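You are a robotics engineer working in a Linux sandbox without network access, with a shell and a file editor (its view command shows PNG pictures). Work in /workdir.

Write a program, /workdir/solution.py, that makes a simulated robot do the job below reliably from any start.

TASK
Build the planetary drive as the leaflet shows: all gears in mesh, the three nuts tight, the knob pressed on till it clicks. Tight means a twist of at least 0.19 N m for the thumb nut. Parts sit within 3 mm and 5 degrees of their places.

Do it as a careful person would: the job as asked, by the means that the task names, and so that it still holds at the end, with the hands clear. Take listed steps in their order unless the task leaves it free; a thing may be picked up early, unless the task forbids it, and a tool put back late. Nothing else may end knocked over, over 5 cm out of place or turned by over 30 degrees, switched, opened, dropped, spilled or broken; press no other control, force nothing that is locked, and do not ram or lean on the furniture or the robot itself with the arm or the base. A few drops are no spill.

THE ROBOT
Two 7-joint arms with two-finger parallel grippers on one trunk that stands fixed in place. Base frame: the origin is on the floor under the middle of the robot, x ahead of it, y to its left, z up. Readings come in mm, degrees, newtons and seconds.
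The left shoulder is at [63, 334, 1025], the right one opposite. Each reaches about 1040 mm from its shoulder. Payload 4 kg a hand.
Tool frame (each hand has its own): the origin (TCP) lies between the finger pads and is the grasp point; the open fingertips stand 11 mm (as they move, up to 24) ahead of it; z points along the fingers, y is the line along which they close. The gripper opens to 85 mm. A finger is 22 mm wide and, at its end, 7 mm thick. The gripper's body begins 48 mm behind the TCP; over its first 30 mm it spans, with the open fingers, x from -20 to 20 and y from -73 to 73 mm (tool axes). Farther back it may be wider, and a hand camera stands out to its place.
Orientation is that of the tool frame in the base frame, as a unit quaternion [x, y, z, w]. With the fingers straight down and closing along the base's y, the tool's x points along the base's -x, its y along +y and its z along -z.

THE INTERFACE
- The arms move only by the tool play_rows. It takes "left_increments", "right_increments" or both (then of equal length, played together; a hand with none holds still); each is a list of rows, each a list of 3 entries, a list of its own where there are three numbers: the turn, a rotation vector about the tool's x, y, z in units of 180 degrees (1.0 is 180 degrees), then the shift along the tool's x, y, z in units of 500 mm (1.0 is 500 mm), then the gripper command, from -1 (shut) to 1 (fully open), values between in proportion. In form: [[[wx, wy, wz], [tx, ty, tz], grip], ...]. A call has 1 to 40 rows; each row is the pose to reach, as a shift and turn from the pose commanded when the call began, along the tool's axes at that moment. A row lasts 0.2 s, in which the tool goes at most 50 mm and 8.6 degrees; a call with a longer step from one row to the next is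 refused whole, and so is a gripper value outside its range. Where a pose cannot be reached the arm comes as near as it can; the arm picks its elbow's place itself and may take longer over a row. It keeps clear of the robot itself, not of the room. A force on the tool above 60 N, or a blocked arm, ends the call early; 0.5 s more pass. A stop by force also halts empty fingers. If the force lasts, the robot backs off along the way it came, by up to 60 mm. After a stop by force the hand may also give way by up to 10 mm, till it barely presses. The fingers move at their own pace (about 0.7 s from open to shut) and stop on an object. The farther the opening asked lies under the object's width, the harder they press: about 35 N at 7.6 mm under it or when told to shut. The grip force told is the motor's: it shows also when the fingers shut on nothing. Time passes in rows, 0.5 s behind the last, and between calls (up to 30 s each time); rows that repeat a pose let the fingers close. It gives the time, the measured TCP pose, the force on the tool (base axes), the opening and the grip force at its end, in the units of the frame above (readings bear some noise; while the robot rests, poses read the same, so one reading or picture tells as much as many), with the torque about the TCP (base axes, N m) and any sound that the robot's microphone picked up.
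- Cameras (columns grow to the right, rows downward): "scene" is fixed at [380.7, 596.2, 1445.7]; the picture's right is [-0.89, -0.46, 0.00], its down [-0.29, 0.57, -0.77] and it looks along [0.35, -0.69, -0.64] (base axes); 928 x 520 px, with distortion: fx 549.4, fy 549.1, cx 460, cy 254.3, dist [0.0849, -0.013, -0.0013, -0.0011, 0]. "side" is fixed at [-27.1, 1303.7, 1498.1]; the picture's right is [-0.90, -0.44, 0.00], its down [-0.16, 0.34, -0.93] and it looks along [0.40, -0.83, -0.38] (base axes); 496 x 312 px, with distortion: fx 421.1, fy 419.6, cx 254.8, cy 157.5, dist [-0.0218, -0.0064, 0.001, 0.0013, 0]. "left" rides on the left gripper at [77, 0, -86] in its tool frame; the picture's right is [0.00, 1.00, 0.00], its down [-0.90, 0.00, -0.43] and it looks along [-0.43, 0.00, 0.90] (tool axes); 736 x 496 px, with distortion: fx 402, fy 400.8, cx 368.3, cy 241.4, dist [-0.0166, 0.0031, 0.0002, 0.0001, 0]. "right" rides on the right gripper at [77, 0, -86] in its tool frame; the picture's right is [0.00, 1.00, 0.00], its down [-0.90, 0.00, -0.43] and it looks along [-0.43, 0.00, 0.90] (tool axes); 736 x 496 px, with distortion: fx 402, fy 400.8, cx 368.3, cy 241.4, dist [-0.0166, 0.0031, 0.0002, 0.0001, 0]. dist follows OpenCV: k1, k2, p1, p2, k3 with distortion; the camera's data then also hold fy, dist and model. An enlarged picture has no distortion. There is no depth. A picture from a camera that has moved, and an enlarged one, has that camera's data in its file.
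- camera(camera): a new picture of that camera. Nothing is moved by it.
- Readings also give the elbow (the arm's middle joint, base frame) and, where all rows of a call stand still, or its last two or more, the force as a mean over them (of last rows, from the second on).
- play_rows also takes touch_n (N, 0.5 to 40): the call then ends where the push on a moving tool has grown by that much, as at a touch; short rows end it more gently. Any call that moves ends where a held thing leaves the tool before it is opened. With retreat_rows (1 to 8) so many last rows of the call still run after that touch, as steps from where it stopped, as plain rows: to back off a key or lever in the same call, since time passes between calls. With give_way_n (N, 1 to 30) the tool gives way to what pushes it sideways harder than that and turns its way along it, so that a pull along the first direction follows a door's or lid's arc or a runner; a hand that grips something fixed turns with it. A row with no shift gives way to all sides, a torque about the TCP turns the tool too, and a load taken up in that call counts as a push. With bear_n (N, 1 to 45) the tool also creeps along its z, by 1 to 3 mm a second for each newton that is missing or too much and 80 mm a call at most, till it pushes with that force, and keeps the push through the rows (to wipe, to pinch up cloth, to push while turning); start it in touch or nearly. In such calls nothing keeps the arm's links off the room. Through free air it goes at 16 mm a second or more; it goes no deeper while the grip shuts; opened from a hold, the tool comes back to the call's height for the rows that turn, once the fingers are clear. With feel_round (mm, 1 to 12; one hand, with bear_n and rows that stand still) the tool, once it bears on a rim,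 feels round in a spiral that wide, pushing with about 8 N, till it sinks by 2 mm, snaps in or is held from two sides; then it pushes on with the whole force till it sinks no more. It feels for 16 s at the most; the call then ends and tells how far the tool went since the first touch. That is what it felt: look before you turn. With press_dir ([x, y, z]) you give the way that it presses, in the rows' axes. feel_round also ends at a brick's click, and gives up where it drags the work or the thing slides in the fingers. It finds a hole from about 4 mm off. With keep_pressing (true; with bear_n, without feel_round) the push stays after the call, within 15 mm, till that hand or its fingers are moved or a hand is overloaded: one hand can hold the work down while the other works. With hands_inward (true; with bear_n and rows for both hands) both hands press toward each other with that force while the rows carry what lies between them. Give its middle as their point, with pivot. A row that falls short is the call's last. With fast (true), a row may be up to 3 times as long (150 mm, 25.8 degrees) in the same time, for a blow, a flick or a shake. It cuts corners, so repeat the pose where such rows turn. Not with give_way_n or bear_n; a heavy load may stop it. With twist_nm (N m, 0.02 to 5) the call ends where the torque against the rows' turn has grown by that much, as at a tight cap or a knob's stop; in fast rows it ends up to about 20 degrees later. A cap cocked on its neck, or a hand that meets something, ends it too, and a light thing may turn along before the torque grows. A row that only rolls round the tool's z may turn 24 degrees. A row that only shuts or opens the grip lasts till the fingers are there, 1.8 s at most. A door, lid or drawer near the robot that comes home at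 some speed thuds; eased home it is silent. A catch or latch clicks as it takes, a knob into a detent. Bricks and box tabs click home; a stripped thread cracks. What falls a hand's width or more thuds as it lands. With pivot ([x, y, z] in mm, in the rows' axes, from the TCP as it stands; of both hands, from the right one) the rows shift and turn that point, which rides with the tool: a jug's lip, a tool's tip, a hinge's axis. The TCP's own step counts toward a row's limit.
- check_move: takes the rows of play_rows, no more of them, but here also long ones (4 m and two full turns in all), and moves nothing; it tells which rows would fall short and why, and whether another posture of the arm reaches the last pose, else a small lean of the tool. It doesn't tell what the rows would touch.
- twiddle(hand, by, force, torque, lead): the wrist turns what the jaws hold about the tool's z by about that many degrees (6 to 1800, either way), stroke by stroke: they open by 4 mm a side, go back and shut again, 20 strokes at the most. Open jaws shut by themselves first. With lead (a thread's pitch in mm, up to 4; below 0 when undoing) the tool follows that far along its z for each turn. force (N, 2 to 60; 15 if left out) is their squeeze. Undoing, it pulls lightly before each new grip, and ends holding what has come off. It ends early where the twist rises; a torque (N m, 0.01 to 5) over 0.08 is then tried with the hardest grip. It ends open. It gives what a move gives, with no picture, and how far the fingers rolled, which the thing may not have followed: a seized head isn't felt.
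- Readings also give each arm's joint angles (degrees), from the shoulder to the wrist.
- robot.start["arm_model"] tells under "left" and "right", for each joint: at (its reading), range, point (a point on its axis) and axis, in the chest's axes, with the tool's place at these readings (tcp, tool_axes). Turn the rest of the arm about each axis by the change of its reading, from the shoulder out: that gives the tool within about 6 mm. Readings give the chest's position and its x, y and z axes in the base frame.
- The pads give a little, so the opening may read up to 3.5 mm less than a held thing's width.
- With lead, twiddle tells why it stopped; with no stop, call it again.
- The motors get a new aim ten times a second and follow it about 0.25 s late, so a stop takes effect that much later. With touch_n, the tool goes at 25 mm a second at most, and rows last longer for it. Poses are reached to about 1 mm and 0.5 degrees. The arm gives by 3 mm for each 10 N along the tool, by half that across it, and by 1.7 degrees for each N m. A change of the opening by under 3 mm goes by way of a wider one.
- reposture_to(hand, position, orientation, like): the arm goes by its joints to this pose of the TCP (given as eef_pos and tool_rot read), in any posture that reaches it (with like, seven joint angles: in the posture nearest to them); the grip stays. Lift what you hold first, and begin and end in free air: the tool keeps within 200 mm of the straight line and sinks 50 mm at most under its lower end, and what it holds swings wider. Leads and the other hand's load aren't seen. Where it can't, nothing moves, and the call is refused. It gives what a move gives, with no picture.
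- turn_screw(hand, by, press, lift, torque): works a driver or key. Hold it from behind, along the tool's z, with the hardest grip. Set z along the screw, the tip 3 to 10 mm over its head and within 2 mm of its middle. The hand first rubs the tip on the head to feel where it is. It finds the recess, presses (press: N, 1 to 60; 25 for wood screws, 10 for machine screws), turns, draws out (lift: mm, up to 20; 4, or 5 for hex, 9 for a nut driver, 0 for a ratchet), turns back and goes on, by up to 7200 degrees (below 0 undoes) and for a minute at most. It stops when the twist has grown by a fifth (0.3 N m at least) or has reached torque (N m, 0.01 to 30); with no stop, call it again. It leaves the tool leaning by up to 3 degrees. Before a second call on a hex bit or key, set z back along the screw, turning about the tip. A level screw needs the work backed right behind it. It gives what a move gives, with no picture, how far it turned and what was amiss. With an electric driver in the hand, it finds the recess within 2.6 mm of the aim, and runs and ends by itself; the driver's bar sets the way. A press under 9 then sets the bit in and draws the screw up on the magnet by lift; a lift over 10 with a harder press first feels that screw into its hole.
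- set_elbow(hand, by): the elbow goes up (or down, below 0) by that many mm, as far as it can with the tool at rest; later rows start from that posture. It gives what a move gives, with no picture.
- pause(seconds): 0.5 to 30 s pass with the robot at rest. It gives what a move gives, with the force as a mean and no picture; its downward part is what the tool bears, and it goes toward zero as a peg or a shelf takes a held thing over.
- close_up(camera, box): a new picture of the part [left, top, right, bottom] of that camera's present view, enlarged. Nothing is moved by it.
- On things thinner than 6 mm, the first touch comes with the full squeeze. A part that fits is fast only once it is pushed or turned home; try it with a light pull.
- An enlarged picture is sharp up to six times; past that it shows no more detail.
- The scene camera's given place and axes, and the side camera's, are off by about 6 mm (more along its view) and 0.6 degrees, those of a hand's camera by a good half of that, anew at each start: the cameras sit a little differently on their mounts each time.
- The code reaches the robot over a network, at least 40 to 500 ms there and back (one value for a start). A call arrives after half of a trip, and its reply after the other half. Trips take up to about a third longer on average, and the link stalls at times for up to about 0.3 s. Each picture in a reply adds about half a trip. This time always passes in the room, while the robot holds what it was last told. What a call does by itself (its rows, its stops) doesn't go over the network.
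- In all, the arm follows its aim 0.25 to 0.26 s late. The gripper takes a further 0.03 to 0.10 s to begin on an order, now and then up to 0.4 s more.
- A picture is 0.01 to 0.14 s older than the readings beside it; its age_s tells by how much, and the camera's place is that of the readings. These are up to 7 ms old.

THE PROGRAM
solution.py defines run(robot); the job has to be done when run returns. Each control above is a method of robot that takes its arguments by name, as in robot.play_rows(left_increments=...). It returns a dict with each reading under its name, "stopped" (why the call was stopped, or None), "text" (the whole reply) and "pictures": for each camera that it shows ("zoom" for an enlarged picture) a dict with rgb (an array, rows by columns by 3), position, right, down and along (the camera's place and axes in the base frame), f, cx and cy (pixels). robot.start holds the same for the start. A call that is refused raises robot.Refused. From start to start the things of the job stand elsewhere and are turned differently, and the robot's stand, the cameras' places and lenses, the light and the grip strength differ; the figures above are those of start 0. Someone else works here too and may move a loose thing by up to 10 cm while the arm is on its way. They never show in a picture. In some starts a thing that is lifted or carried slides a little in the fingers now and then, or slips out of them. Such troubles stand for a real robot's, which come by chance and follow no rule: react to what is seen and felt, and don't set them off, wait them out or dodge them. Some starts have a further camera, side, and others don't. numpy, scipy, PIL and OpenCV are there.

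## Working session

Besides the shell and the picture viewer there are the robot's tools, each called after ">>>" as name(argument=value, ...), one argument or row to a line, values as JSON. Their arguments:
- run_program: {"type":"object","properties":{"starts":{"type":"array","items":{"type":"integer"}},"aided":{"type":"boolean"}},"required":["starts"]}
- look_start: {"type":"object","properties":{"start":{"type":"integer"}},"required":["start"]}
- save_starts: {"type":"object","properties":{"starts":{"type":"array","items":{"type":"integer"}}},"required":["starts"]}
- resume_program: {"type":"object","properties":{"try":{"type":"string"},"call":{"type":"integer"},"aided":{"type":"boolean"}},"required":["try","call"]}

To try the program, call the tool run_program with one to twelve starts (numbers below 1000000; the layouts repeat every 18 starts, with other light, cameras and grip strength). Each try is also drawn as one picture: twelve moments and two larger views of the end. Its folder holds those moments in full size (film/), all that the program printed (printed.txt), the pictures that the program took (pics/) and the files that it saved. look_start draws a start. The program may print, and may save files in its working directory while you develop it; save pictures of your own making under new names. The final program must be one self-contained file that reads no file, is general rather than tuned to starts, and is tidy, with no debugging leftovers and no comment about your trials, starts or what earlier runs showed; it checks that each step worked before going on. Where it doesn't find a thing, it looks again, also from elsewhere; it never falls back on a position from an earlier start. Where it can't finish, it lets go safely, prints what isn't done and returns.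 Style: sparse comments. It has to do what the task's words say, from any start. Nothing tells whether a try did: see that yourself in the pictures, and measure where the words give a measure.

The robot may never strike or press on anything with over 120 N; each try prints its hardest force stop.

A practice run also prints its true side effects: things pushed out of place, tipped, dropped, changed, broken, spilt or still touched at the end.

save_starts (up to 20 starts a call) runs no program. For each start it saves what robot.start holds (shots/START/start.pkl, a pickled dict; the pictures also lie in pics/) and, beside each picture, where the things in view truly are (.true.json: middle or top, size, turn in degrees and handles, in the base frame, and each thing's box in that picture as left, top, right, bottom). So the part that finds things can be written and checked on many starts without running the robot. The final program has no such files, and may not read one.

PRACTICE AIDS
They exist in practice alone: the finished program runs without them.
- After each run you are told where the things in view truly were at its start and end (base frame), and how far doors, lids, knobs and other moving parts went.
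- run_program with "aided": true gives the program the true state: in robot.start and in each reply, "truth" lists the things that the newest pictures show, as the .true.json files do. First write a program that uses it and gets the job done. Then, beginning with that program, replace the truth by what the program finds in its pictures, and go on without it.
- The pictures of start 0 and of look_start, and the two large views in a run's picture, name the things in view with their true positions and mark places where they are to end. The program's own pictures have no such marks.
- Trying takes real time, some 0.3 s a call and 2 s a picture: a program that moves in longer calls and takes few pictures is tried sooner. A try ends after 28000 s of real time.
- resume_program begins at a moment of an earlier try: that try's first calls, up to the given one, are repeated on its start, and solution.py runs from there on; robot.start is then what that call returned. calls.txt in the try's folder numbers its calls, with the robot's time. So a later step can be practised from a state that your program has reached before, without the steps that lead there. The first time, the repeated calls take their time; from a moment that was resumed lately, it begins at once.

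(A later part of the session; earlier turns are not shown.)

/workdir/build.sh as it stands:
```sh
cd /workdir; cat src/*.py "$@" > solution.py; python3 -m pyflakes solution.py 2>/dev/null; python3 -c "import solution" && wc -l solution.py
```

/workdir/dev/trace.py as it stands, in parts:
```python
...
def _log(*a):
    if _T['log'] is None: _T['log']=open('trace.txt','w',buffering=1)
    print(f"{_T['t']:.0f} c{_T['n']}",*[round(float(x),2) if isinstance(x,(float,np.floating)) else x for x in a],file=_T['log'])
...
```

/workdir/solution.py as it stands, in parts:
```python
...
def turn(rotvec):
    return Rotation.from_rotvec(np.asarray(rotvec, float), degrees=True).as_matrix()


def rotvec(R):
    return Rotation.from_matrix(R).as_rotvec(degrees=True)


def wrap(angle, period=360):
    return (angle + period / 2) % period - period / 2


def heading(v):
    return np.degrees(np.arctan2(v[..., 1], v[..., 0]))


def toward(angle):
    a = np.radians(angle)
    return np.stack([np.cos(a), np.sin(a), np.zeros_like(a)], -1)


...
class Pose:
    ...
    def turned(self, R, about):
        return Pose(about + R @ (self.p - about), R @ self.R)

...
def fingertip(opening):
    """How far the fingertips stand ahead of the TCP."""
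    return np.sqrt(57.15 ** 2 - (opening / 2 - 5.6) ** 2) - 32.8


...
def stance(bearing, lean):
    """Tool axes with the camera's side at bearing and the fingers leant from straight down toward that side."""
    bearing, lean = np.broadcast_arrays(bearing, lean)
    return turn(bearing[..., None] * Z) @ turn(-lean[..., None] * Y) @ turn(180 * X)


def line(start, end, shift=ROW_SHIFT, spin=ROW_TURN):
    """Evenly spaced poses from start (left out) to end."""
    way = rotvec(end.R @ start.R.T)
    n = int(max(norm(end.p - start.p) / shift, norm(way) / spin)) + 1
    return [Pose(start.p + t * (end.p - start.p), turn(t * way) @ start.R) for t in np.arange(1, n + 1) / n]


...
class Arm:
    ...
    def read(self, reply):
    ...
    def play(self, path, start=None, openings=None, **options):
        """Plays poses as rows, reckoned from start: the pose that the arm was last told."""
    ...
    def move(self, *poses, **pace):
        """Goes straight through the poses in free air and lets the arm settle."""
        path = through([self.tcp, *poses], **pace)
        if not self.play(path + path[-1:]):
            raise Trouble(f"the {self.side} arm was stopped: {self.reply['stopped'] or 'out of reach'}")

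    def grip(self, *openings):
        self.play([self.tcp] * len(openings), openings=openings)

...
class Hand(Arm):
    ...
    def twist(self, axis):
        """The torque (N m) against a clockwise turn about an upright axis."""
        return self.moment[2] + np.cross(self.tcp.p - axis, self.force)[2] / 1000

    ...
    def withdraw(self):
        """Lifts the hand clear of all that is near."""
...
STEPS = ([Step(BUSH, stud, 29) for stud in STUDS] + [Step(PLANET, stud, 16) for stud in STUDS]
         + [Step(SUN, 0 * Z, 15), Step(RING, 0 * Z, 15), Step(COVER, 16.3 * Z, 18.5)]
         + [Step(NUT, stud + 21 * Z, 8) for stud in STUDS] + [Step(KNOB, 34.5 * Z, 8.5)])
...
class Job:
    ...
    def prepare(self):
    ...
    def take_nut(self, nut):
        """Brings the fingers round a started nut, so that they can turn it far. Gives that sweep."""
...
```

```bash
cd /workdir; grep -v "_n'" runs/017_start3/trace.txt | cut -c1-230
```

```text
950 c497   reach right thumb nut lean 16 world 16 cost 2.45 glance 0.86 (120,)
957 c500 push [-2.38 -0.84 34.77] [-1.   0.3  1.7] [ 0.04  0.06 -0.02] 24.7 None
958 c501 push [-2.38 -0.84 34.77] [-1.7  0.1  4.2] [ 0.01  0.05 -0.06] 24.7 None
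958 c502 push [-2.38 -0.84 34.67] [-3.  -0.8  5.9] [ 0.01  0.06 -0.06] 24.7 None
959 c503 push [-2.38 -0.84 34.67] [-1.8  0.1  7.5] [-0.04  0.07 -0.01] 24.7 None
960 c504 push [-2.38 -0.84 34.67] [-3.1 -0.9  8.3] [-0.01  0.05 -0.03] 24.7 None
961 c505 push [-2.48 -0.74 33.97] [-5.2 -1.3 10.1] [-0.02  0.02 -0.06] 24.7 None
962 c506 push [-1.98 -0.74 32.57] [-4.3 -0.5 10.3] [-0.01  0.05 -0.05] 24.7 None
963 c507 push [-1.78 -0.74 31.77] [-1.8  0.6 10.8] [ 0.04  0.04 -0.05] 24.7 None
977 c517 TOP flat 25 0 turned 30 touch 1.2 [ 0.12 -5.34 39.17] [-3.2 -6.1 25.3] [-0.09  0.33  0.09] 0.1 None
987 c525 TOP flat 25 0.15 turned 1 touch 1.4 [-4.18 -0.64 39.07] [-0.3 -0.2  0.5] [0.01 0.   0.  ] 0.1 stopped in row 3 (right hand): the torque grew by the amount asked; the commanded pose is 
996 c533 TOP flat 25 0.2 turned 1 touch 1.1 [-0.98 -1.54 39.47] [-1.3 -0.6  1.1] [0.01 0.04 0.  ] 0.1 stopped in row 4 (right hand): the torque grew by the amount asked; the commanded pose is 
1008 c541 TOP flat 40 0 turned 30 touch 1.2 [-0.48 -3.94 39.17] [-9.9 -7.7 41.1] [-0.13  0.61  0.22] 0.1 None
1017 c549 TOP flat 40 0.2 turned 0 touch 1.0 [-2.88 -0.74 39.27] [-0.8 -0.1  1.1] [0.   0.07 0.  ] 0.1 stopped in row 2 (right hand): the torque grew by the amount asked; the commanded pose is 
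1028 c556 TOP flat 40 0.26 turned 30 touch 1.3 [ 0.32 -3.84 39.07] [-8.3 -6.8 39.9] [-0.04  0.56  0.11] 0.1 None
1037 c564 TOP flat 40 0.32 turned 0 touch 1.4 [-2.08  0.46 39.47] [-1.6 -1.1  2.9] [-0.02  0.17 -0.03] 0.1 stopped in row 4 (right hand): the torque grew by the amount asked; the commanded pose is 
1052 c572 TOP roll 40 0 turned 29 touch 0.2 [ 6.52  1.06 39.17] [-7.2 -2.4 39.9] [-0.29  0.21 -0.07] 0.1 None
1061 c580 TOP roll 40 0.2 turned 0 touch 0.0 [ 1.82  0.56 38.97] [-1.2 -0.2  1.1] [-0.03  0.01 -0.02] 0.1 stopped in row 4 (right hand): the torque grew by the amount asked; the commanded pose is 
1067 c584 TOP roll 40 0.26 turned 1 touch -0.1 [ 3.42  0.66 39.07] [ 0.5 -0.5  2.1] [-0.02  0.1  -0.01] 0.1 stopped in row 4 (right hand): the torque grew by the amount asked; the commanded pose is 
1079 c592 TOP roll 40 0.32 turned 29 touch 0.2 [ 7.42  1.56 38.97] [-8.7 -2.6 40.1] [-0.24  0.25  0.15] 0.1 None
1087 c596 END
```

```bash
cd /workdir && for r in 015_start5 015_start10 015_start11 013_start15; do echo == $r; grep -B2 -m3 "pull_up" runs/$r/trace.txt | cut -c1-210; done
```

```text
== 015_start5
980 c419      {'twist_nm': 0.18}  [768.  -90.6 847.2] [-2.5 -0.5  0. ] 24.1
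990 c422      {'twist_nm': 0.18} STOP [767.5 -96.4 848.1] [0.  0.2 0.6] 23.7
1019 c440   pull_up False [0.11, 0.07, 0.02, 0.06, 0.12, 0.24, 0.19, 0.16, 0.09, 0.08, 0.05, 0.06, -0.04, 0.15, 0.15, 0.17] 24.7
1028 c443      {'twist_nm': 0.18} STOP [768.4 -98.8 847.4] [-0.5  1.5  0.1] 23.9
1058 c461   pull_up False [0.14, 0.11, -0.01, 0.04, -0.07, 0.15, 0.16, 0.24, 0.14, 0.1, 0.11, 0.05, 0.05, 0.01, 0.12, 0.19] 24.6
1070 c464      {'twist_nm': 0.18} STOP [766.7 -89.4 845.9] [-1.4  1.5  0.8] 24.6
1108 c486   pull_up False [0.17, 0.13, 0.1, 0.15, 0.03, -0.01, 0.05, 0.3, 0.15, 0.32, 0.2, 0.09, 0.26, 0.08, 0.16, 0.11, 0.09, 0.06, 0.05, 0.2] 24.7
== 015_start10
758 c399      {'twist_nm': 0.18}  [625.1 467.8 845.2] [ 3.  -1.  -0.1] 23.9
771 c402      {'twist_nm': 0.18} STOP [623.4 468.4 845.4] [ 0.6 -0.6  0.5] 23.8
797 c420   pull_up False [0.13, 0.16, 0.16, 0.25, 0.16, 0.19, 0.17, 0.13, 0.07, -0.01, 0.09, 0.19, 0.26, 0.25, 0.2, 0.15] 30.6
804 c423      {'twist_nm': 0.18} STOP [623.8 469.6 844.7] [ 0.4 -0.5 -0.2] 24.1
826 c442   pull_up False [0.14, 0.04, 0.05, 0.1, 0.24, 0.18, 0.2, 0.18, 0.1, 0.06, 0.06, 0.12, 0.19, 0.28, 0.2, 0.21, 0.18] 30.9
834 c445      {'twist_nm': 0.18} STOP [624.1 468.9 845. ] [-1.7 -0.5 -0.1] 24.2
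859 c465   pull_up False [0.08, 0.13, 0.03, 0.09, 0.24, 0.17, 0.21, 0.14, 0.17, 0.17, 0.1, 0.09, 0.01, 0.08, 0.22, 0.21, 0.24, 0.14] 30.5
== 015_start11
751 c411      {'twist_nm': 0.18}  [ 708.5 -200.7  846.7] [-4.2 -1.1  2.2] 24.1
764 c414      {'twist_nm': 0.18} STOP [ 709.2 -200.2  846.3] [0.1 0.2 1. ] 23.9
793 c436   pull_up False [0.23, 0.18, 0.09, 0.02, 0.04, 0.13, 0.18, 0.26, 0.32, 0.16, 0.26, 0.31, 0.2, 0.33, 0.22, 0.3, 0.22, 0.11, 0.27, 0.1] 42.3
800 c439      {'twist_nm': 0.18} STOP [ 708.8 -200.5  846.6] [-0.2  1.5  1.2] 24.1
822 c456   pull_up True [0.07, 0.03, 0.18, 0.16, 0.23, 0.23, 0.17, 0.18, 0.17, 0.01, 0.01, 0.17, 0.37, 0.32, 0.2] 41.5
--
1070 c547      {'twist_nm': 0.18}  [ 703.5 -130.3  847.3] [ 1.8 -3.4  0.2] 24.0
1082 c550      {'twist_nm': 0.18} STOP [ 704.1 -130.9  847.2] [ 0.5 -1.6  1.4] 24.0
1109 c571   pull_up False [0.15, 0.21, 0.22, 0.22, 0.2, 0.13, 0.16, 0.07, -0.02, 0.2, 0.13, 0.32, 0.2, 0.28, 0.35, 0.28, 0.16, 0.17, 0.2] 42.0
== 013_start15
```

```bash
cd /workdir && cat > dev/x4.py <<'E'
def _build(j):
    j.prepare(); step=STEPS[9]; nut=j.seated[step]
    sweep=j.take_nut(nut); arm=j.hand; axis=nut.pose.p; start,wide=arm.goal,arm.opening
    def yaw():
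        T=j.robot.camera(camera='right')['truth']; T=T['things'] if isinstance(T,dict) else T
        T=[t for t in T if t['name']=='thumb nut' and t['centre'][2]>800]
        return T[0]['yaw'] if T else None
    at=lambda a:start.turned(turn(-a*Z),axis)
    ang=lambda:-rotvec(arm.tcp.R@start.R.T)[2]
    def show(tag,*x): _log(tag,'tool',round(ang(),1),'nut',yaw(),arm.width,arm.twist(axis),*x)
    def arc(a,b,pace=7.5): return [at(x) for x in np.linspace(a,b,int(abs(b-a)/pace-1e-6)+2)[1:]]
    def goto(a,w=wide): arm.opening=w; arm.play([arm.tcp]*2+arc(ang(),a)+[at(a)])
    def close(a): arm.play([at(a)]*4,openings=[0]*4)
    show('begin')
    for k in range(4):
        goto(90); y=yaw(); close(90); show('closed'); arm.play(arc(90,15)+[at(15)],start=at(90)); show('undone')
        if abs(wrap(yaw()-y))>45: break
    a=15; hit=0
    while a<120 and hit<12:
        d=2 if hit else 5
        arm.play([at(a+d)],start=at(a)); a+=d; r=[arm.twist(axis)]
        if r[0]>.05 or hit:
            for _ in range(2): arm.read(j.robot.pause(seconds=.5)); r.append(arm.twist(axis))
        if hit or np.mean(r)>.05: hit+=1
        show('step',np.mean(r))
    for tag,pace,k in (('plain',7.5,{}),('fast',23,dict(fast=True))):
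        for n in range(3):
            goto(10+7*n); close(10+7*n); y=yaw(); arm.play(arc(10+7*n,110,pace)+[at(110)],start=at(10+7*n),**k); show(tag,y)
    for a in (20,26,32,38,44):
        goto(a,40)
        for n in range(2): close(a); w=arm.width; t=arm.twist(axis); arm.play([at(a)]*2,openings=[40]*2)
        show('clap',w,t)
    arm.withdraw()
Job.build=_build
E
sh build.sh dev/state.py dev/trace.py dev/x4.py && python3 -c "import ast;ast.parse(open('solution.py').read())"
```

```text
1964 solution.py
```

>>> resume_program(
  try="015_start3",
  call=489,
  aided=true,
)

```text
start 3: the program ran to its end; ended at 1142 s after 169 calls; force stops 0; side effects: none; picture: runs/018_start3/film.png
truly, at the start (base frame, mm): drive base middle [717.0, -109.0, 783.0], turned -94.0 degrees; brass bush middle [769.0, -222.0, 756.0], turned -45.0 degrees; planet gear middle [826.0, 253.0, 753.0], turned 76.0 degrees; brass bush middle [568.0, -390.0, 748.0], turned -144.0 degrees; planet gear middle [563.0, 105.0, 747.0], turned -2.0 degrees; brass bush middle [822.0, -279.0, 756.0], turned -152.0 degrees; planet gear middle [562.0, 272.0, 747.0], turned 84.0 degrees; sun gear middle [592.0, -54.0, 762.0], turned 163.0 degrees; ring gear middle [735.0, 88.0, 755.0], turned -90.0 degrees; gear cover middle [752.0, -398.0, 756.0], turned -88.0 degrees; thumb nut middle [737.0, -299.0, 755.0], turned -176.0 degrees; thumb nut middle [725.0, -513.0, 747.0], turned -66.0 degrees; thumb nut middle [562.0, -129.0, 747.0], turned -119.0 degrees; hand knob middle [582.0, -228.0, 750.0], turned 72.0 degrees; sun gear board middle [715.0, -344.0, 744.0], turned -88.0 degrees; ring gear board middle [707.0, 135.0, 744.0], turned -90.0 degrees
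truly, at the end (base frame, mm): drive base middle [717.0, -109.0, 783.0], turned -94.0 degrees; planet gear middle [757.0, -112.0, 805.0], turned 67.0 degrees; planet gear middle [695.0, -143.0, 805.0], turned -51.0 degrees; planet gear middle [700.0, -73.0, 805.0], turned 44.0 degrees; sun gear middle [717.0, -109.0, 820.0], turned 146.0 degrees; ring gear middle [717.0, -110.0, 805.0], turned -68.0 degrees; gear cover middle [716.0, -110.0, 823.0], turned -94.0 degrees; thumb nut middle [757.0, -112.0, 826.0], turned 28.0 degrees; thumb nut middle [562.0, -129.0, 747.0], turned -119.0 degrees; hand knob middle [582.0, -228.0, 750.0], turned 72.0 degrees; knurled nut middle [636.0, 550.0, 830.0], turned -90.0 degrees; sun gear board middle [715.0, -344.0, 744.0], turned -88.0 degrees; rack jaw middle [670.0, 540.0, 817.0], turned 90.0 degrees; shaft bracket middle [677.0, 550.0, 823.0], turned -90.0 degrees; knurled nut middle [718.0, 550.0, 830.0], turned -90.0 degrees; gripper body middle [677.0, 550.0, 785.0], turned -90.0 degrees
Not done: thumb nut, thumb nut, thumb nut, hand knob.
```

```bash
cd /workdir; grep -v "_n'" runs/018_start3/trace.txt | cut -c1-200
```

```text
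952 c499   reach right thumb nut lean 16 world 16 cost 2.45 glance 0.86 (120,)
952 c500 begin tool -0.1 nut 25.0 33.8 -0.01
958 c504 closed tool 90.2 nut 25.0 23.8 -0.01
962 c506 undone tool 14.9 nut 25.0 24.7 0.01
967 c511 closed tool 90.1 nut 25.0 24.0 0.01
972 c513 undone tool 15.2 nut 26.0 24.8 -0.02
977 c518 closed tool 90.2 nut 26.0 24.2 0.08
980 c520 undone tool 15.1 nut 98.0 24.3 0.0
982 c523 step tool 20.0 nut 94.0 24.3 0.02 0.02
983 c525 step tool 25.1 nut 89.0 24.3 0.02 0.02
985 c527 step tool 29.9 nut 84.0 24.3 -0.02 -0.02
986 c529 step tool 35.0 nut 79.0 24.3 -0.02 -0.02
987 c531 step tool 39.9 nut 74.0 24.3 -0.0 -0.0
988 c533 step tool 45.0 nut 69.0 24.3 -0.01 -0.01
992 c537 step tool 50.2 nut 64.0 24.3 -0.02 0.03
993 c539 step tool 55.3 nut 59.0 24.3 0.05 0.05
994 c541 step tool 60.0 nut 55.0 24.3 0.03 0.03
998 c545 step tool 65.3 nut 50.0 24.3 0.04 0.04
999 c547 step tool 69.8 nut 45.0 24.1 0.03 0.03
1002 c551 step tool 75.0 nut 40.0 24.1 0.02 0.06
1005 c555 step tool 77.0 nut 39.0 24.1 0.0 0.05
1009 c559 step tool 79.1 nut 37.0 24.1 0.04 0.07
1013 c563 step tool 81.1 nut 36.0 24.1 0.07 0.12
1016 c567 step tool 82.9 nut 34.0 24.4 0.02 0.09
1019 c571 step tool 84.9 nut 33.0 24.4 0.02 0.09
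1023 c575 step tool 86.9 nut 32.0 24.4 0.05 0.15
1026 c579 step tool 89.1 nut 31.0 24.4 0.1 0.14
1030 c583 step tool 90.8 nut 30.0 24.4 0.09 0.12
1033 c587 step tool 92.9 nut 30.0 24.9 0.09 0.11
1037 c591 step tool 95.0 nut 30.0 24.9 0.14 0.12
1040 c595 step tool 96.9 nut 30.0 24.9 0.08 0.11
1050 c600 plain tool 110.4 nut 29.0 24.9 -0.01 30.0
1060 c605 plain tool 109.8 nut 29.0 24.6 0.03 29.0
1069 c610 plain tool 110.4 nut 28.0 24.8 -0.11 29.0
1078 c615 fast tool 109.8 nut 28.0 24.7 -0.01 28.0
1087 c620 fast tool 110.0 nut 28.0 24.9 0.02 28.0
1097 c625 fast tool 110.0 nut 28.0 24.7 0.03 28.0
1107 c631 clap tool 20.2 nut 28.0 39.9 -0.0 24.6 -0.05
1114 c637 clap tool 25.9 nut 28.0 40.2 -0.01 24.2 -0.01
1121 c643 clap tool 32.4 nut 28.0 39.6 0.01 24.4 0.1
1129 c649 clap tool 38.4 nut 28.0 40.0 0.01 24.9 0.04
1136 c655 clap tool 44.2 nut 28.0 40.1 -0.0 24.8 -0.01
1142 c658 END
```

```bash
cd /workdir && cat > dev/x5h.py <<'E'
def _setup(j):
    global arm,axis,wide,b0,nut
    j.prepare(); step=STEPS[9]; nut=j.seated[step]
    j.take_nut(nut); arm=j.hand; axis=nut.pose.p; wide=arm.opening; b0=heading(arm.goal.R[:,0])
def yaw():
    T=arm.robot.camera(camera='right')['truth']; T=T['things'] if isinstance(T,dict) else T
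    T=[t for t in T if t['name']=='thumb nut' and t['centre'][2]>800]
    return T[0]['yaw'] if T else None
def stance_at(lean,out,up,roll=0,b=None):
    b=b0 if b is None else b
    R=turn(roll*toward(b))@stance(b,lean); return Pose(axis+out*toward(b)+up*Z-fingertip(24.4)*R[:,2],R)
def arc(s,a,b,pace=7.5): return [s.turned(turn(-x*Z),axis) for x in np.linspace(a,b,int(abs(b-a)/pace-1e-6)+2)[1:]]
def stroke(s,by,pace=7.5,**k):
    arm.opening=wide; arm.play([arm.tcp]*2+line(arm.tcp,s,shift=5)+[s]); arm.play([s]*3,openings=[0]*3)
    p=arc(s,0,by,pace); return arm.play(p+p[-1:],start=s,**k)
E
cat > dev/x5.py <<'E'
def _build(j):
    _setup(j); s=stance_at(16,3,6); s9=arc(s,0,90)[-1]
    for k in range(5):
        stroke(s9,-75); y=yaw(); _log('undo',y)
        if y>70: break
    for tw in (.05,.08,.11,.14,.17):
        ok=stroke(s,60,2,twist_nm=tw); _log('RAMP',tw,not ok,yaw())
    for v,k in (((16,3,6),{}),((16,3,6),dict(twist_nm=1)),((16,6.6,6),{}),((16,0,9),{}),((16,6.6,9),{}),((16,6.6,9),dict(twist_nm=1)),((16,0,11.5),{}),((16,9.5,6),{}),((40,3,10),{}),((16,3,7,8),{})):
        r=[]
        for n in range(2): stroke(stance_at(*v),45,**k); r.append((yaw(),arm.force.round().tolist()))
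        _log('VAR',v,list(k),r)
    arm.grip(wide); arm.withdraw()
Job.build=_build
E
sh build.sh dev/state.py dev/trace.py dev/x5h.py dev/x5.py && python3 -c "import ast;ast.parse(open('solution.py').read())"
```

```text
1958 solution.py
```

>>> resume_program(
  try="015_start3",
  call=489,
  aided=true,
)

```text
start 3: the program ran to its end; ended at 1150 s after 126 calls; force stops 0; side effects: none; picture: runs/019_start3/film.png
truly, at the start (base frame, mm): drive base middle [717.0, -109.0, 783.0], turned -94.0 degrees; brass bush middle [769.0, -222.0, 756.0], turned -45.0 degrees; planet gear middle [826.0, 253.0, 753.0], turned 76.0 degrees; brass bush middle [568.0, -390.0, 748.0], turned -144.0 degrees; planet gear middle [563.0, 105.0, 747.0], turned -2.0 degrees; brass bush middle [822.0, -279.0, 756.0], turned -152.0 degrees; planet gear middle [562.0, 272.0, 747.0], turned 84.0 degrees; sun gear middle [592.0, -54.0, 762.0], turned 163.0 degrees; ring gear middle [735.0, 88.0, 755.0], turned -90.0 degrees; gear cover middle [752.0, -398.0, 756.0], turned -88.0 degrees; thumb nut middle [737.0, -299.0, 755.0], turned -176.0 degrees; thumb nut middle [725.0, -513.0, 747.0], turned -66.0 degrees; thumb nut middle [562.0, -129.0, 747.0], turned -119.0 degrees; hand knob middle [582.0, -228.0, 750.0], turned 72.0 degrees; sun gear board middle [715.0, -344.0, 744.0], turned -88.0 degrees; ring gear board middle [707.0, 135.0, 744.0], turned -90.0 degrees
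truly, at the end (base frame, mm): drive base middle [712.0, -118.0, 783.0], turned -102.0 degrees; planet gear middle [751.0, -126.0, 805.0], turned 59.0 degrees; planet gear middle [685.0, -147.0, 805.0], turned -58.0 degrees; planet gear middle [700.0, -79.0, 805.0], turned 34.0 degrees; sun gear middle [711.0, -118.0, 820.0], turned 137.0 degrees; ring gear middle [712.0, -118.0, 805.0], turned -77.0 degrees; gear cover middle [711.0, -118.0, 823.0], turned -102.0 degrees; thumb nut middle [751.0, -126.0, 826.0], turned 19.0 degrees; thumb nut middle [562.0, -129.0, 747.0], turned -119.0 degrees; hand knob middle [582.0, -228.0, 750.0], turned 72.0 degrees; knurled nut middle [636.0, 550.0, 830.0], turned -90.0 degrees; rack jaw middle [670.0, 540.0, 817.0], turned 90.0 degrees; shaft bracket middle [677.0, 550.0, 823.0], turned -90.0 degrees; knurled nut middle [718.0, 550.0, 830.0], turned -90.0 degrees; gripper body middle [677.0, 550.0, 785.0], turned -90.0 degrees; sun gear board middle [715.0, -344.0, 744.0], turned -88.0 degrees
Not done: thumb nut, thumb nut, thumb nut, hand knob.
```

```bash
cd /workdir; grep -v "_nm': " runs/019_start3/trace.txt | cut -c1-200
```

```text
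950 c497      {'touch_n': 5}  [ 755.4 -115.4  847.9] [ 0.  -0.5  0. ] 33.8
952 c499   reach right thumb nut lean 16 world 16 cost 2.45 glance 0.86 (120,)
961 c503 undo 25.0
969 c507 undo 26.0
977 c511 undo 99.0
987 c515 RAMP 0.05 True 56.0
992 c519 RAMP 0.08 True 53.0
998 c523 RAMP 0.11 True 46.0
1004 c527 RAMP 0.14 True 44.0
1011 c531 RAMP 0.17 True 42.0
1022 c539 VAR (16, 3, 6) [] [(32.0, [2.0, -2.0, 0.0]), (32.0, [-2.0, 1.0, -0.0])]
1035 c547 VAR (16, 3, 6) ['twist_nm'] [(31.0, [-1.0, -0.0, -0.0]), (30.0, [-0.0, 2.0, -0.0])]
1048 c555 VAR (16, 6.6, 6) [] [(30.0, [3.0, -0.0, 0.0]), (30.0, [0.0, 0.0, 2.0])]
1060 c563 VAR (16, 0, 9) [] [(29.0, [-1.0, -0.0, 1.0]), (29.0, [2.0, -2.0, -0.0])]
1073 c571 VAR (16, 6.6, 9) [] [(29.0, [1.0, -2.0, 0.0]), (29.0, [3.0, -2.0, -0.0])]
1088 c579 VAR (16, 6.6, 9) ['twist_nm'] [(28.0, [-1.0, -0.0, 0.0]), (28.0, [0.0, -0.0, 1.0])]
1101 c587 VAR (16, 0, 11.5) [] [(28.0, [-1.0, -1.0, 6.0]), (28.0, [-1.0, -2.0, -3.0])]
1115 c595 VAR (16, 9.5, 6) [] [(25.0, [15.0, 3.0, 0.0]), (23.0, [9.0, -3.0, 0.0])]
1129 c603 VAR (40, 3, 10) [] [(22.0, [6.0, -0.0, 1.0]), (22.0, [6.0, -1.0, -1.0])]
1136 c606   * play_rows None stopped in row 6 (right hand): the held thing left the tool; the commanded pose is now the measured one 
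1142 c610   * play_rows None stopped in row 4 (right hand): the held thing left the tool; the commanded pose is now the measured one 
1142 c611 VAR (16, 3, 7, 8) [] [(20.0, [-0.0, -0.0, 0.0]), (19.0, [-0.0, 0.0, 1.0])]
1150 c615 END
```

```bash
cd /workdir && grep "_nm': " runs/019_start3/trace.txt | cut -c1-120; awk '$1>=510 && $1<=548' runs/019_start3/calls.txt | tr '\n' ';'; echo; grep "_nm': " runs/016_start3/trace.txt | sed -n 4,12p | cut -c1-140;  awk '$1>=516 && $1<=560' runs/016_start3/calls.txt | tr '\n' ';'
```

```text
987 c514      {'twist_nm': 0.05} STOP [ 754.3 -113.7  848.5] [ 0.4 -0.4  0.2] 24.9
992 c518      {'twist_nm': 0.08} STOP [ 755.7 -115.6  847.4] [-0.4  0.2  0.4] 23.9
998 c522      {'twist_nm': 0.11} STOP [ 755.4 -115.5  847.8] [ 0.3 -0.5  0.4] 24.1
1004 c526      {'twist_nm': 0.14} STOP [ 756.  -114.6  847.4] [-1.1  0.8  2.2] 24.2
1011 c530      {'twist_nm': 0.17} STOP [ 755.3 -115.6  847.5] [0.6 0.8 0.8] 23.9
1029 c542      {'twist_nm': 1}  [ 754.9 -113.5  847.8] [-1.1 -0.1 -0.2] 24.7
1035 c546      {'twist_nm': 1}  [ 754.2 -113.8  847.7] [-0.1  1.6 -0.3] 24.9
1081 c574      {'twist_nm': 1}  [ 757.2 -112.1  850. ] [-0.8 -0.5  0.1] 24.9
1088 c578      {'twist_nm': 1}  [ 757.4 -112.1  850. ] [ 0.4 -0.1  0.7] 24.4
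510 977.0 s play_rows;511 977.2 s camera;512 979.1 s play_rows;513 980.4 s play_rows;514 986.8 s play_rows;515 987.0 s camera;516 989.7 s play_rows;517 991.0 s play_rows;518 992.3 s play_rows;519 992.5 s camera;520 994.2 s play_rows;521 995.5 s play_rows;522 998.5 s play_rows;523 998.7 s camera;524 1000.6 s play_rows;525 1001.9 s play_rows;526 1004.3 s play_rows;527 1004.5 s camera;528 1006.4 s play_rows;529 1007.7 s play_rows;530 1010.7 s play_rows;531 1010.9 s camera;532 1012.8 s play_rows;533 1014.1 s play_rows;534 1016.2 s play_rows;535 1016.3 s camera;536 1019.1 s play_rows;537 1020.3 s play_rows;538 1022.4 s play_rows;539 1022.5 s camera;540 1025.3 s play_rows;541 1026.5 s play_rows;542 1028.6 s play_rows;543 1028.8 s camera;544 1031.5 s play_rows;545 1032.8 s play_rows;546 1034.9 s play_rows;547 1035.1 s camera;548 1038.0 s play_rows;
1003 c522      {'twist_nm': 0.20750000000000002} STOP [ 757.6 -112.   847.4] [-0.3  0.9  0.2] 24.5
1014 c529      {'twist_nm': 0.2575}  [ 757.6 -112.   847.2] [ 2.5 -1.9 -0.2] 25.0
1027 c536      {'twist_nm': 0.3275}  [ 757.  -112.3  847. ] [-2.5 -1.  -0.2] 24.5
1042 c544      {'twist_nm': 0.2525}  [ 758.2 -111.7  845.4] [ 1.2 -1.2  0.3] 24.7
1054 c551      {'twist_nm': 0.255}  [ 757.9 -111.9  844.9] [ 2.1 -2.3 -0.2] 24.0
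1068 c559      {'twist_nm': 0.1925} STOP [ 757.2 -112.3  849.9] [-1.1  1.5  0.2] 24.7
1078 c566      {'twist_nm': 0.23249999999999998} STOP [ 757.6 -111.9  850.8] [-1.2  1.   1.2] 24.2
1089 c573      {'twist_nm': 0.2575}  [ 756.6 -112.6  850.6] [ 0.5  0.  -0.8] 24.0
1101 c580      {'twist_nm': 0.3275}  [ 757.6 -112.4  850.3] [-0.3 -0.8  0.8] 23.9
516 994.8 s play_rows;517 997.0 s play_rows;518 998.1 s pause;519 999.3 s pause;520 1000.6 s pause;521 1001.8 s pause;522 1002.8 s play_rows;523 1004.8 s play_rows;524 1007.0 s play_rows;525 1008.2 s pause;526 1009.3 s pause;527 1010.5 s pause;528 1011.6 s pause;529 1014.5 s play_rows;530 1017.6 s play_rows;531 1019.6 s play_rows;532 1020.8 s pause;533 1021.9 s pause;534 1023.1 s pause;535 1024.2 s pause;536 1027.0 s play_rows;537 1030.1 s play_rows;538 1032.4 s play_rows;539 1034.3 s play_rows;540 1035.4 s pause;541 1036.6 s pause;542 1037.8 s pause;543 1038.9 s pause;544 1041.8 s play_rows;545 1044.7 s play_rows;546 1046.7 s play_rows;547 1047.9 s pause;548 1049.0 s pause;549 1050.2 s pause;550 1051.3 s pause;551 1054.2 s play_rows;552 1057.2 s play_rows;553 1059.5 s play_rows;554 1061.6 s play_rows;555 1062.7 s pause;556 1063.9 s pause;557 1065.0 s pause;558 1066.2 s pause;559 1067.6 s play_rows;560 1069.8 s play_rows;
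```

```bash
cd /workdir && cat > dev/x5.py <<'E'
def _build(j):
    _setup(j); s=stance_at(12,5,4); at=lambda a:s.turned(turn(-a*Z),axis); ang=lambda:-rotvec(arm.tcp.R@s.R.T)[2]
    for k in range(5):
        stroke(at(75),-70); y=yaw(); _log('undo',y)
        if y>70: break
    for tw in (.06,.10,.14,.18,.22,.26):
        y=yaw(); a=ang(); arm.play(arc(s,a,a+y-66)+[at(a+y-66)]); a=a+y-66; y=yaw(); w=arm.width
        p=arc(s,a,a+58,1.5); ok=arm.play(p,start=at(a),twist_nm=tw); _log('RAMP',tw,not ok,'from',y,w,'tool',round(ang()-a,1),'nut',yaw(),arm.width)
        if ok: break
        a=ang(); arm.play(arc(s,a,a+yaw()-72))
    b=heading(axis-arm.shoulder)
    for v,k in (((12,5,4),{}),((12,5,3.2),{}),((8,0,3,0,b+20),{}),((3,0,2.5,0,b+20),{})):
        r=[]
        for n in range(2): stroke(stance_at(*v),45,**k); r.append((yaw(),arm.force.round().tolist()))
        _log('VAR',v,list(k),r)
    arm.grip(wide); arm.move(stance_at(3,0,3.5,0,b))
    for tq,f in ((.2,15),(.3,60)):
        o=j.robot.twiddle(hand='right',by=60,force=f,torque=tq,lead=1.0); arm.read(o); _log('TW',tq,f,yaw(),o['stopped'],o.get('strokes'),o.get('fingers rolled'))
    arm.grip(wide); arm.withdraw()
Job.build=_build
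E
sh build.sh dev/state.py dev/trace.py dev/x5h.py dev/x5.py && python3 -c "import ast;ast.parse(open('solution.py').read())"
```

```text
1965 solution.py
```

>>> resume_program(
  try="015_start3",
  call=489,
  aided=true,
)

```text
start 3: the program ran to its end; ended at 1105 s after 100 calls; force stops 0; side effects: none; picture: runs/020_start3/film.png
truly, at the start (base frame, mm): drive base middle [717.0, -109.0, 783.0], turned -94.0 degrees; brass bush middle [769.0, -222.0, 756.0], turned -45.0 degrees; planet gear middle [826.0, 253.0, 753.0], turned 76.0 degrees; brass bush middle [568.0, -390.0, 748.0], turned -144.0 degrees; planet gear middle [563.0, 105.0, 747.0], turned -2.0 degrees; brass bush middle [822.0, -279.0, 756.0], turned -152.0 degrees; planet gear middle [562.0, 272.0, 747.0], turned 84.0 degrees; sun gear middle [592.0, -54.0, 762.0], turned 163.0 degrees; ring gear middle [735.0, 88.0, 755.0], turned -90.0 degrees; gear cover middle [752.0, -398.0, 756.0], turned -88.0 degrees; thumb nut middle [737.0, -299.0, 755.0], turned -176.0 degrees; thumb nut middle [725.0, -513.0, 747.0], turned -66.0 degrees; thumb nut middle [562.0, -129.0, 747.0], turned -119.0 degrees; hand knob middle [582.0, -228.0, 750.0], turned 72.0 degrees; sun gear board middle [715.0, -344.0, 744.0], turned -88.0 degrees; ring gear board middle [707.0, 135.0, 744.0], turned -90.0 degrees
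truly, at the end (base frame, mm): drive base middle [717.0, -109.0, 783.0], turned -94.0 degrees; brass bush middle [699.0, -73.0, 806.0], turned -48.0 degrees; planet gear middle [757.0, -112.0, 805.0], turned 67.0 degrees; brass bush middle [695.0, -143.0, 806.0], turned -143.0 degrees; planet gear middle [694.0, -143.0, 805.0], turned -51.0 degrees; brass bush middle [757.0, -112.0, 806.0], turned -159.0 degrees; planet gear middle [700.0, -73.0, 805.0], turned 44.0 degrees; sun gear middle [717.0, -109.0, 820.0], turned 146.0 degrees; ring gear middle [717.0, -110.0, 805.0], turned -68.0 degrees; gear cover middle [716.0, -110.0, 823.0], turned -94.0 degrees; thumb nut middle [737.0, -299.0, 755.0], turned -176.0 degrees; thumb nut middle [757.0, -112.0, 826.0], turned -18.0 degrees; thumb nut middle [562.0, -129.0, 747.0], turned -119.0 degrees; hand knob middle [582.0, -228.0, 750.0], turned 72.0 degrees; knurled nut middle [636.0, 550.0, 830.0], turned -90.0 degrees; rack jaw middle [670.0, 540.0, 817.0], turned 90.0 degrees
Not done: thumb nut, thumb nut, thumb nut, hand knob.
```

```bash
cd /workdir; grep -v "_nm': " runs/020_start3/trace.txt | cut -c1-200
```

```text
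950 c497      {'touch_n': 5}  [ 755.7 -116.   848.4] [-0.8  0.3 -0.9] 33.8
950 c497   reach right thumb nut lean 16 world 16 cost 2.45 glance 0.87 (120,)
958 c501 undo 53.0
965 c505 undo 113.0
973 c510 RAMP 0.06 True from 65.0 24.4 tool 16.6 nut 49.0 24.4
982 c517 RAMP 0.1 True from 67.0 24.4 tool 20.0 nut 47.0 24.4
992 c524 RAMP 0.14 True from 67.0 24.4 tool 25.6 nut 41.0 24.4
1002 c531 RAMP 0.18 True from 66.0 24.4 tool 27.5 nut 39.0 24.4
1013 c538 RAMP 0.22 True from 66.0 24.0 tool 32.0 nut 34.0 24.3
1025 c545 RAMP 0.26 True from 66.0 23.7 tool 35.3 nut 32.0 24.1
1039 c555 VAR (12, 5, 4) [] [(41.0, [-0.0, -0.0, 1.0]), (13.0, [-0.0, -3.0, 2.0])]
1052 c563 VAR (12, 5, 3.2) [] [(11.0, [-0.0, -2.0, 1.0]), (-9.0, [0.0, 0.0, -0.0])]
1064 c571 VAR (8, 0, 3, 0, np.float64(37.332793031901915)) [] [(-9.0, [-0.0, 1.0, -0.0]), (-18.0, [0.0, 1.0, 0.0])]
1077 c579 VAR (3, 0, 2.5, 0, np.float64(37.332793031901915)) [] [(-18.0, [2.0, -2.0, 0.0]), (-18.0, [-1.0, -0.0, 0.0])]
1088 c583 TW 0.2 15 -18.0 None 1 60.0
1096 c585 TW 0.3 60 -18.0 None 1 60.0
1100 c587   * play_rows None None OOR
1105 c589 END
```

```bash
cd /workdir; awk '/STEP 0 /{f=1} f' runs/015_start4/trace.txt | cut -c1-170 | head -75
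```

```text
49 c28 STEP 0 brass bush
60 c32   inspect left [ 0.14 -0.93 -0.09] -0.0 0.7 0.7
66 c36   locate brass bush 2 [556.76 378.49 748.57] tilt 0 0.84
79 c41      {'touch_n': 5}  [555.8 379.5 775.5] [ 0.2  0.2 -0.8] 23.3
81 c43   reach left brass bush lean 8 world 8 cost 1.04 glance 0.87 ()
85 c46   load [-0.72 -0.15  0.68] [-0.  0.  0.] [0.9, 0.9] 0.9 12.9
88 c48   stayed True 0.87
88 c49   load [ 0.15 -0.01 -0.21] [ 0.  0. -0.] [0.91, 0.9] 0.91 12.9
90 c52   load [-0.03  0.    0.03] [-0. -0. -0.] [0.92, 0.91] 0.92 12.9
90 c52   offer [588.67 581.55 827.62]
93 c53      {'touch_n': 4} STOP [590.3 581.1 854.8] [-1.2  0.6  0.1] 12.9
94 c54      {'touch_n': 5} STOP [590.7 581.8 854.7] [-0.1  0.2  1.2] 12.9
101 c55      {'bear_n': 2.5}  [591.2 581.6 854.7] [ 0.6 -0.2  3.5] 12.9
102 c56      {'touch_n': 8} STOP [591.2 581.5 854.2] [-0.4 -0.1  1. ] 12.9
109 c57      {'bear_n': 4.0}  [592.2 580.3 854.3] [-0.9 -0.6  3.6] 12.9
113 c58      {'touch_n': 12}  [593.8 579.7 824.1] [ 1.9 -2.4  1.7] 12.9
113 c58   inserted True [ 5.17 -2.08 -2.44]
123 c65   inspect left [-0.08  1.02  0.06] 0.01 0.74 0.74
123 c65   locate brass bush 2 [593.87 579.65 804.99] tilt 91 0.66
123 c65 !! confirm the brass bush doesn't sit right
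123 c65 recover
131 c67 STEP 0 brass bush
134 c71   locate brass bush 2 [593.68 579.71 805.02] tilt 90 0.71
140 c73   locate brass bush 3 [593.56 579.7  804.48] tilt 85 0.63
140 c73 rearrange
157 c78      {'touch_n': 5}  [599.6 573.7 826.7] [-0.1 -0.2 -0.9] 23.8
158 c79   reach left brass bush lean -90 world 5 cost 10.45 glance 0.73 ()
161 c82   load [-4.99 -0.12  6.33] [ 0.02 -2.52 -2.12] [0.58, 0.64] 0.64 12.9
169 c85      {'touch_n': 2.5}  [384.  499.2 770.4] [ 0.  -0.4  0.1] 12.9
172 c87   set down False
180 c92   locate brass bush 2 [388.61 496.23 746.77] tilt 90 0.77
186 c94   locate brass bush 3 [376.32 506.52 746.97] tilt 90 0.73
186 c94 rearrange
199 c99      {'touch_n': 5}  [381.  502.9 766. ] [-0.3 -0.3 -0.5] 24.0
203 c103   reach left brass bush lean 90 world 1 cost 9.93 glance 0.92 ()
207 c106   load [ 0.99 -0.18 -0.69] [ 0.01 -0.1  -0.1 ] [0.9, 0.9] 0.9 12.8
213 c109      {'touch_n': 2.5} STOP [386.1 495.5 766.5] [ 0.4 -0.1  0. ] 12.8
216 c111   set down False
222 c116   locate brass bush 2 [380.71 500.23 746.24] tilt 83 0.64
230 c118   locate brass bush 3 [380.84 500.29 746.45] tilt 84 0.63
230 c118 rearrange
245 c123      {'touch_n': 5}  [385.1 496.2 768.2] [-0.1  0.   0.1] 23.5
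245 c123   reach left brass bush lean 90 world 6 cost 10.16 glance 0.83 ()
249 c126   load [ 0.74 -0.13 -0.4 ] [-0.01 -6.3   0.01] [0.56, 0.89] 0.89 12.9
254 c129      {'touch_n': 2.5} STOP [384.4 498.  768.2] [-0.4  0.1  1. ] 12.9
258 c131   set down False
264 c136   locate brass bush 2 [379.74 500.7  746.72] tilt 84 0.65
271 c138   locate brass bush 3 [379.79 500.79 746.73] tilt 85 0.64
271 c138 rearrange
286 c143      {'touch_n': 5}  [385.1 498.2 768.4] [-0.6  0.6 -0.4] 23.6
288 c144   reach left brass bush lean 90 world 5 cost 10.04 glance 0.83 ()
291 c147   load [-0.66 -0.16 -0.4 ] [-0.03 -5.99  0.38] [0.51, 0.88] 0.88 13.0
297 c150      {'touch_n': 2.5} STOP [384.7 496.4 767.7] [ 0.7 -0.7  0. ] 13.0
300 c152   set down False
306 c157   locate brass bush 2 [379.02 500.41 746.52] tilt 89 0.65
314 c159   locate brass bush 3 [392.02 490.97 748.13] tilt 96 0.61
314 c159 rearrange
329 c164      {'touch_n': 5}  [383.8 496.7 767.4] [-0.3 -0.2 -0.5] 24.0
329 c164   reach left brass bush lean -90 world 6 cost 10.2 glance 0.78 ()
333 c167   load [ 0.36 -0.14 -0.33] [ 0.   -6.76  0.09] [0.56, 0.88] 0.88 12.8
339 c170      {'touch_n': 2.5} STOP [384.2 496.2 767.6] [-0.3  0.2 -0.4] 12.8
342 c172   set down False
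342 c172 !! carry_out the brass bush won't lie so that it can be mounted
342 c172 recover
346 c174 STEP 0 brass bush
351 c179   locate brass bush 2 [379.27 499.09 747.02] tilt 89 0.67
359 c181   locate brass bush 3 [379.28 499.08 746.87] tilt 87 0.63
359 c181 rearrange
375 c186      {'touch_n': 5}  [385.5 494.8 768.5] [ 0.3 -0.6  0. ] 24.3
378 c189   reach left brass bush lean -90 world 4 cost 9.96 glance 0.86 ()
381 c192   load [ 0.19 -0.14 -0.39] [-0.01 -3.7   0.26] [0.59, 0.89] 0.89 12.7
387 c195      {'touch_n': 2.5} STOP [383.7 496.1 767.5] [0.4 0.9 0. ] 12.7
391 c197   set down False
396 c202   locate brass bush 2 [391.57 491.86 747.97] tilt 93 0.68
404 c204   locate brass bush 3 [377.5  499.33 746.93] tilt 85 0.63
```

```bash
cd /workdir && awk '/STEP 0 /{f=1} f' runs/015_start1/trace.txt | cut -c1-170 | head -70
```

```text
122 c49 STEP 0 brass bush
135 c53   inspect right [-0.62 -0.09 -0.73] 0.0 0.76 0.76
140 c57   locate brass bush 2 [ 622.36 -335.9   749.57] tilt 0 0.83
152 c62      {'touch_n': 5}  [ 620.1 -336.   779.3] [ 0.1 -0.3 -0.5] 23.4
156 c66   reach right brass bush lean 8 world 8 cost 1.15 glance 0.91 ()
159 c69   load [-2.07 -0.2   2.59] [-0.36  3.   -0.05] [0.88, 0.92] 0.92 12.8
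159 c69 !! offer the brass bush can't be brought to its place as it is held
159 c69 recover
170 c74      {'touch_n': 2.5} STOP [ 615.1 -351.   777.8] [ 0.6 -0.3  0.2] 12.8
174 c76   set down True
174 c76 STEP 0 brass bush
179 c81   locate brass bush 2 [ 617.71 -349.03  749.23] tilt 0 0.77
190 c86      {'touch_n': 5}  [ 617.  -348.8  777.4] [-0.9 -0.4  0.8] 23.7
191 c87   reach right brass bush lean 8 world 8 cost 1.23 glance 0.93 ()
195 c90   load [ 0.04 -0.17  1.09] [-0. -0.  0.] [0.88, 0.9] 0.9 12.9
200 c92   stayed True 0.78
200 c93   load [-0.16 -0.02  0.14] [-0.  0.  0.] [0.9, 0.89] 0.9 12.9
205 c98   load [-0.61 -0.03 -1.86] [-0.  0.  0.] [0.89, 0.9] 0.9 12.9
209 c102   offer [ 774.59 -110.45  827.24]
214 c103      {'touch_n': 4}  [ 774.4 -110.1  826.1] [ 0.  -0.2  1.7] 12.9
214 c103   inserted True [ 0.02  0.33 -0.16]
223 c110   inspect right [-0.05  0.21 -0.3 ] 0.04 0.78 0.78
223 c110   seated [0.34 0.07 0.47] 0.0 0.71
223 c110 STEP 1 brass bush
228 c114   locate brass bush 2 [ 767.54 -299.21  749.11] tilt 0 0.73
242 c119      {'touch_n': 5}  [ 766.8 -300.3  776.4] [-0.5 -1.  -0.3] 23.7
244 c121   reach right brass bush lean 8 world 8 cost 1.25 glance 0.85 ()
248 c124   load [-0.89 -0.24  0.2 ] [ 0. -0.  0.] [0.88, 0.87] 0.88 13.5
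252 c125   * play_rows None stopped in row 9 (right hand): the held thing left the tool; the commanded pose is now the measured one 
252 c125 !! move the right arm was stopped: stopped in row 9 (right hand): the held thing left the tool; the commanded pose is now the measured one
252 c125 recover
265 c134 spot [('knob', 824, 30, 3.0), (' nut', 780, -14, 2.9)]
265 c134 spot base [('bush', 726, -88, 3.6)]
265 c134 STEP 1 brass bush
270 c138   locate brass bush 2 [ 573.64 -512.1   739.49] tilt 4 0.56
286 c145      {'touch_n': 5}  [ 572.  -499.6  769.8] [-0.3  0.6  0.6] 24.6
289 c148   reach right brass bush lean 40 world 43 cost 4.37 glance 0.92 ()
292 c151   load [ 0.01 -0.27  0.26] [ 0.58 -0.03  0.5 ] [0.97, 0.97] 0.97 12.6
296 c153   stayed True 0.69
296 c154   load [ 0.24 -0.   -0.3 ] [-0.  0. -0.] [0.95, 0.87] 0.95 12.6
298 c157   load [-0.09 -0.    0.12] [-0.  0.  0.] [0.95, 0.89] 0.95 12.6
298 c157   offer [703.61 -67.83 829.91]
304 c158      {'touch_n': 4}  [704.3 -68.  827.9] [-1.5  0.4 -0.8] 12.6
304 c158   inserted True [ 0.91 -0.2  -1.07]
314 c165   inspect right [ 0.69 -0.22  0.13] -0.12 0.66 0.66
314 c165   seated [ 0.15 -0.1   0.57] -0.0 0.63
314 c165 STEP 2 brass bush
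319 c169   locate brass bush 2 [726.21 -80.4  804.16] tilt 82 0.59
325 c171   locate brass bush 3 [723.39 -95.49 804.18] tilt 84 0.58
340 c176   inspect left [-0.18  0.94  1.96] 0.25 0.63 0.63
340 c176 rearrange
352 c181   inspect right [-0.38 -0.88 -1.61] -0.25 0.72 0.72
362 c186   inspect left [0.39 0.83 1.44] 0.14 0.63 0.63
368 c187    elbow left 19 [-39. -24.  51.] [ -82.   56. -114.  106.   51.  100.  -35.] [ -76.   64. -122.  106.   55.  109.  -43.]
373 c191   inspect right [ 0.55 -1.03 -1.01] 0.09 0.66 0.66
384 c196   inspect left [-0.78  1.01  0.72] -0.09 0.62 0.63
384 c196 !! rearrange the fingers have no room at the brass bush
384 c196 recover
389 c198 STEP 2 brass bush
401 c203   inspect right [ 0.45 -1.06 -0.8 ] -0.18 0.73 0.73
406 c207   locate brass bush 2 [726.05 -81.2  805.29] tilt 89 0.74
412 c209   locate brass bush 3 [726.05 -81.14 805.05] tilt 89 0.67
426 c214   inspect left [0.46 1.34 0.95] -0.0 0.65 0.65
426 c214 rearrange
431 c215    elbow left 18 [-2. 11. -6.] [-92.  29. -90. 106.  31.  76.  54.] [-92.  28. -87. 106.  29.  75.  57.]
436 c219   inspect right [-0.71 -0.48 -1.4 ] 0.02 0.75 0.75
447 c224   inspect left [0.48 0.4  1.55] 0.12 0.7 0.7
458 c229   inspect right [-0.56 -0.96 -1.88] -0.08 0.71 0.7
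470 c234   inspect left [0.58 0.89 1.95] 0.02 0.7 0.7
470 c234 !! rearrange the fingers have no room at the brass bush
```

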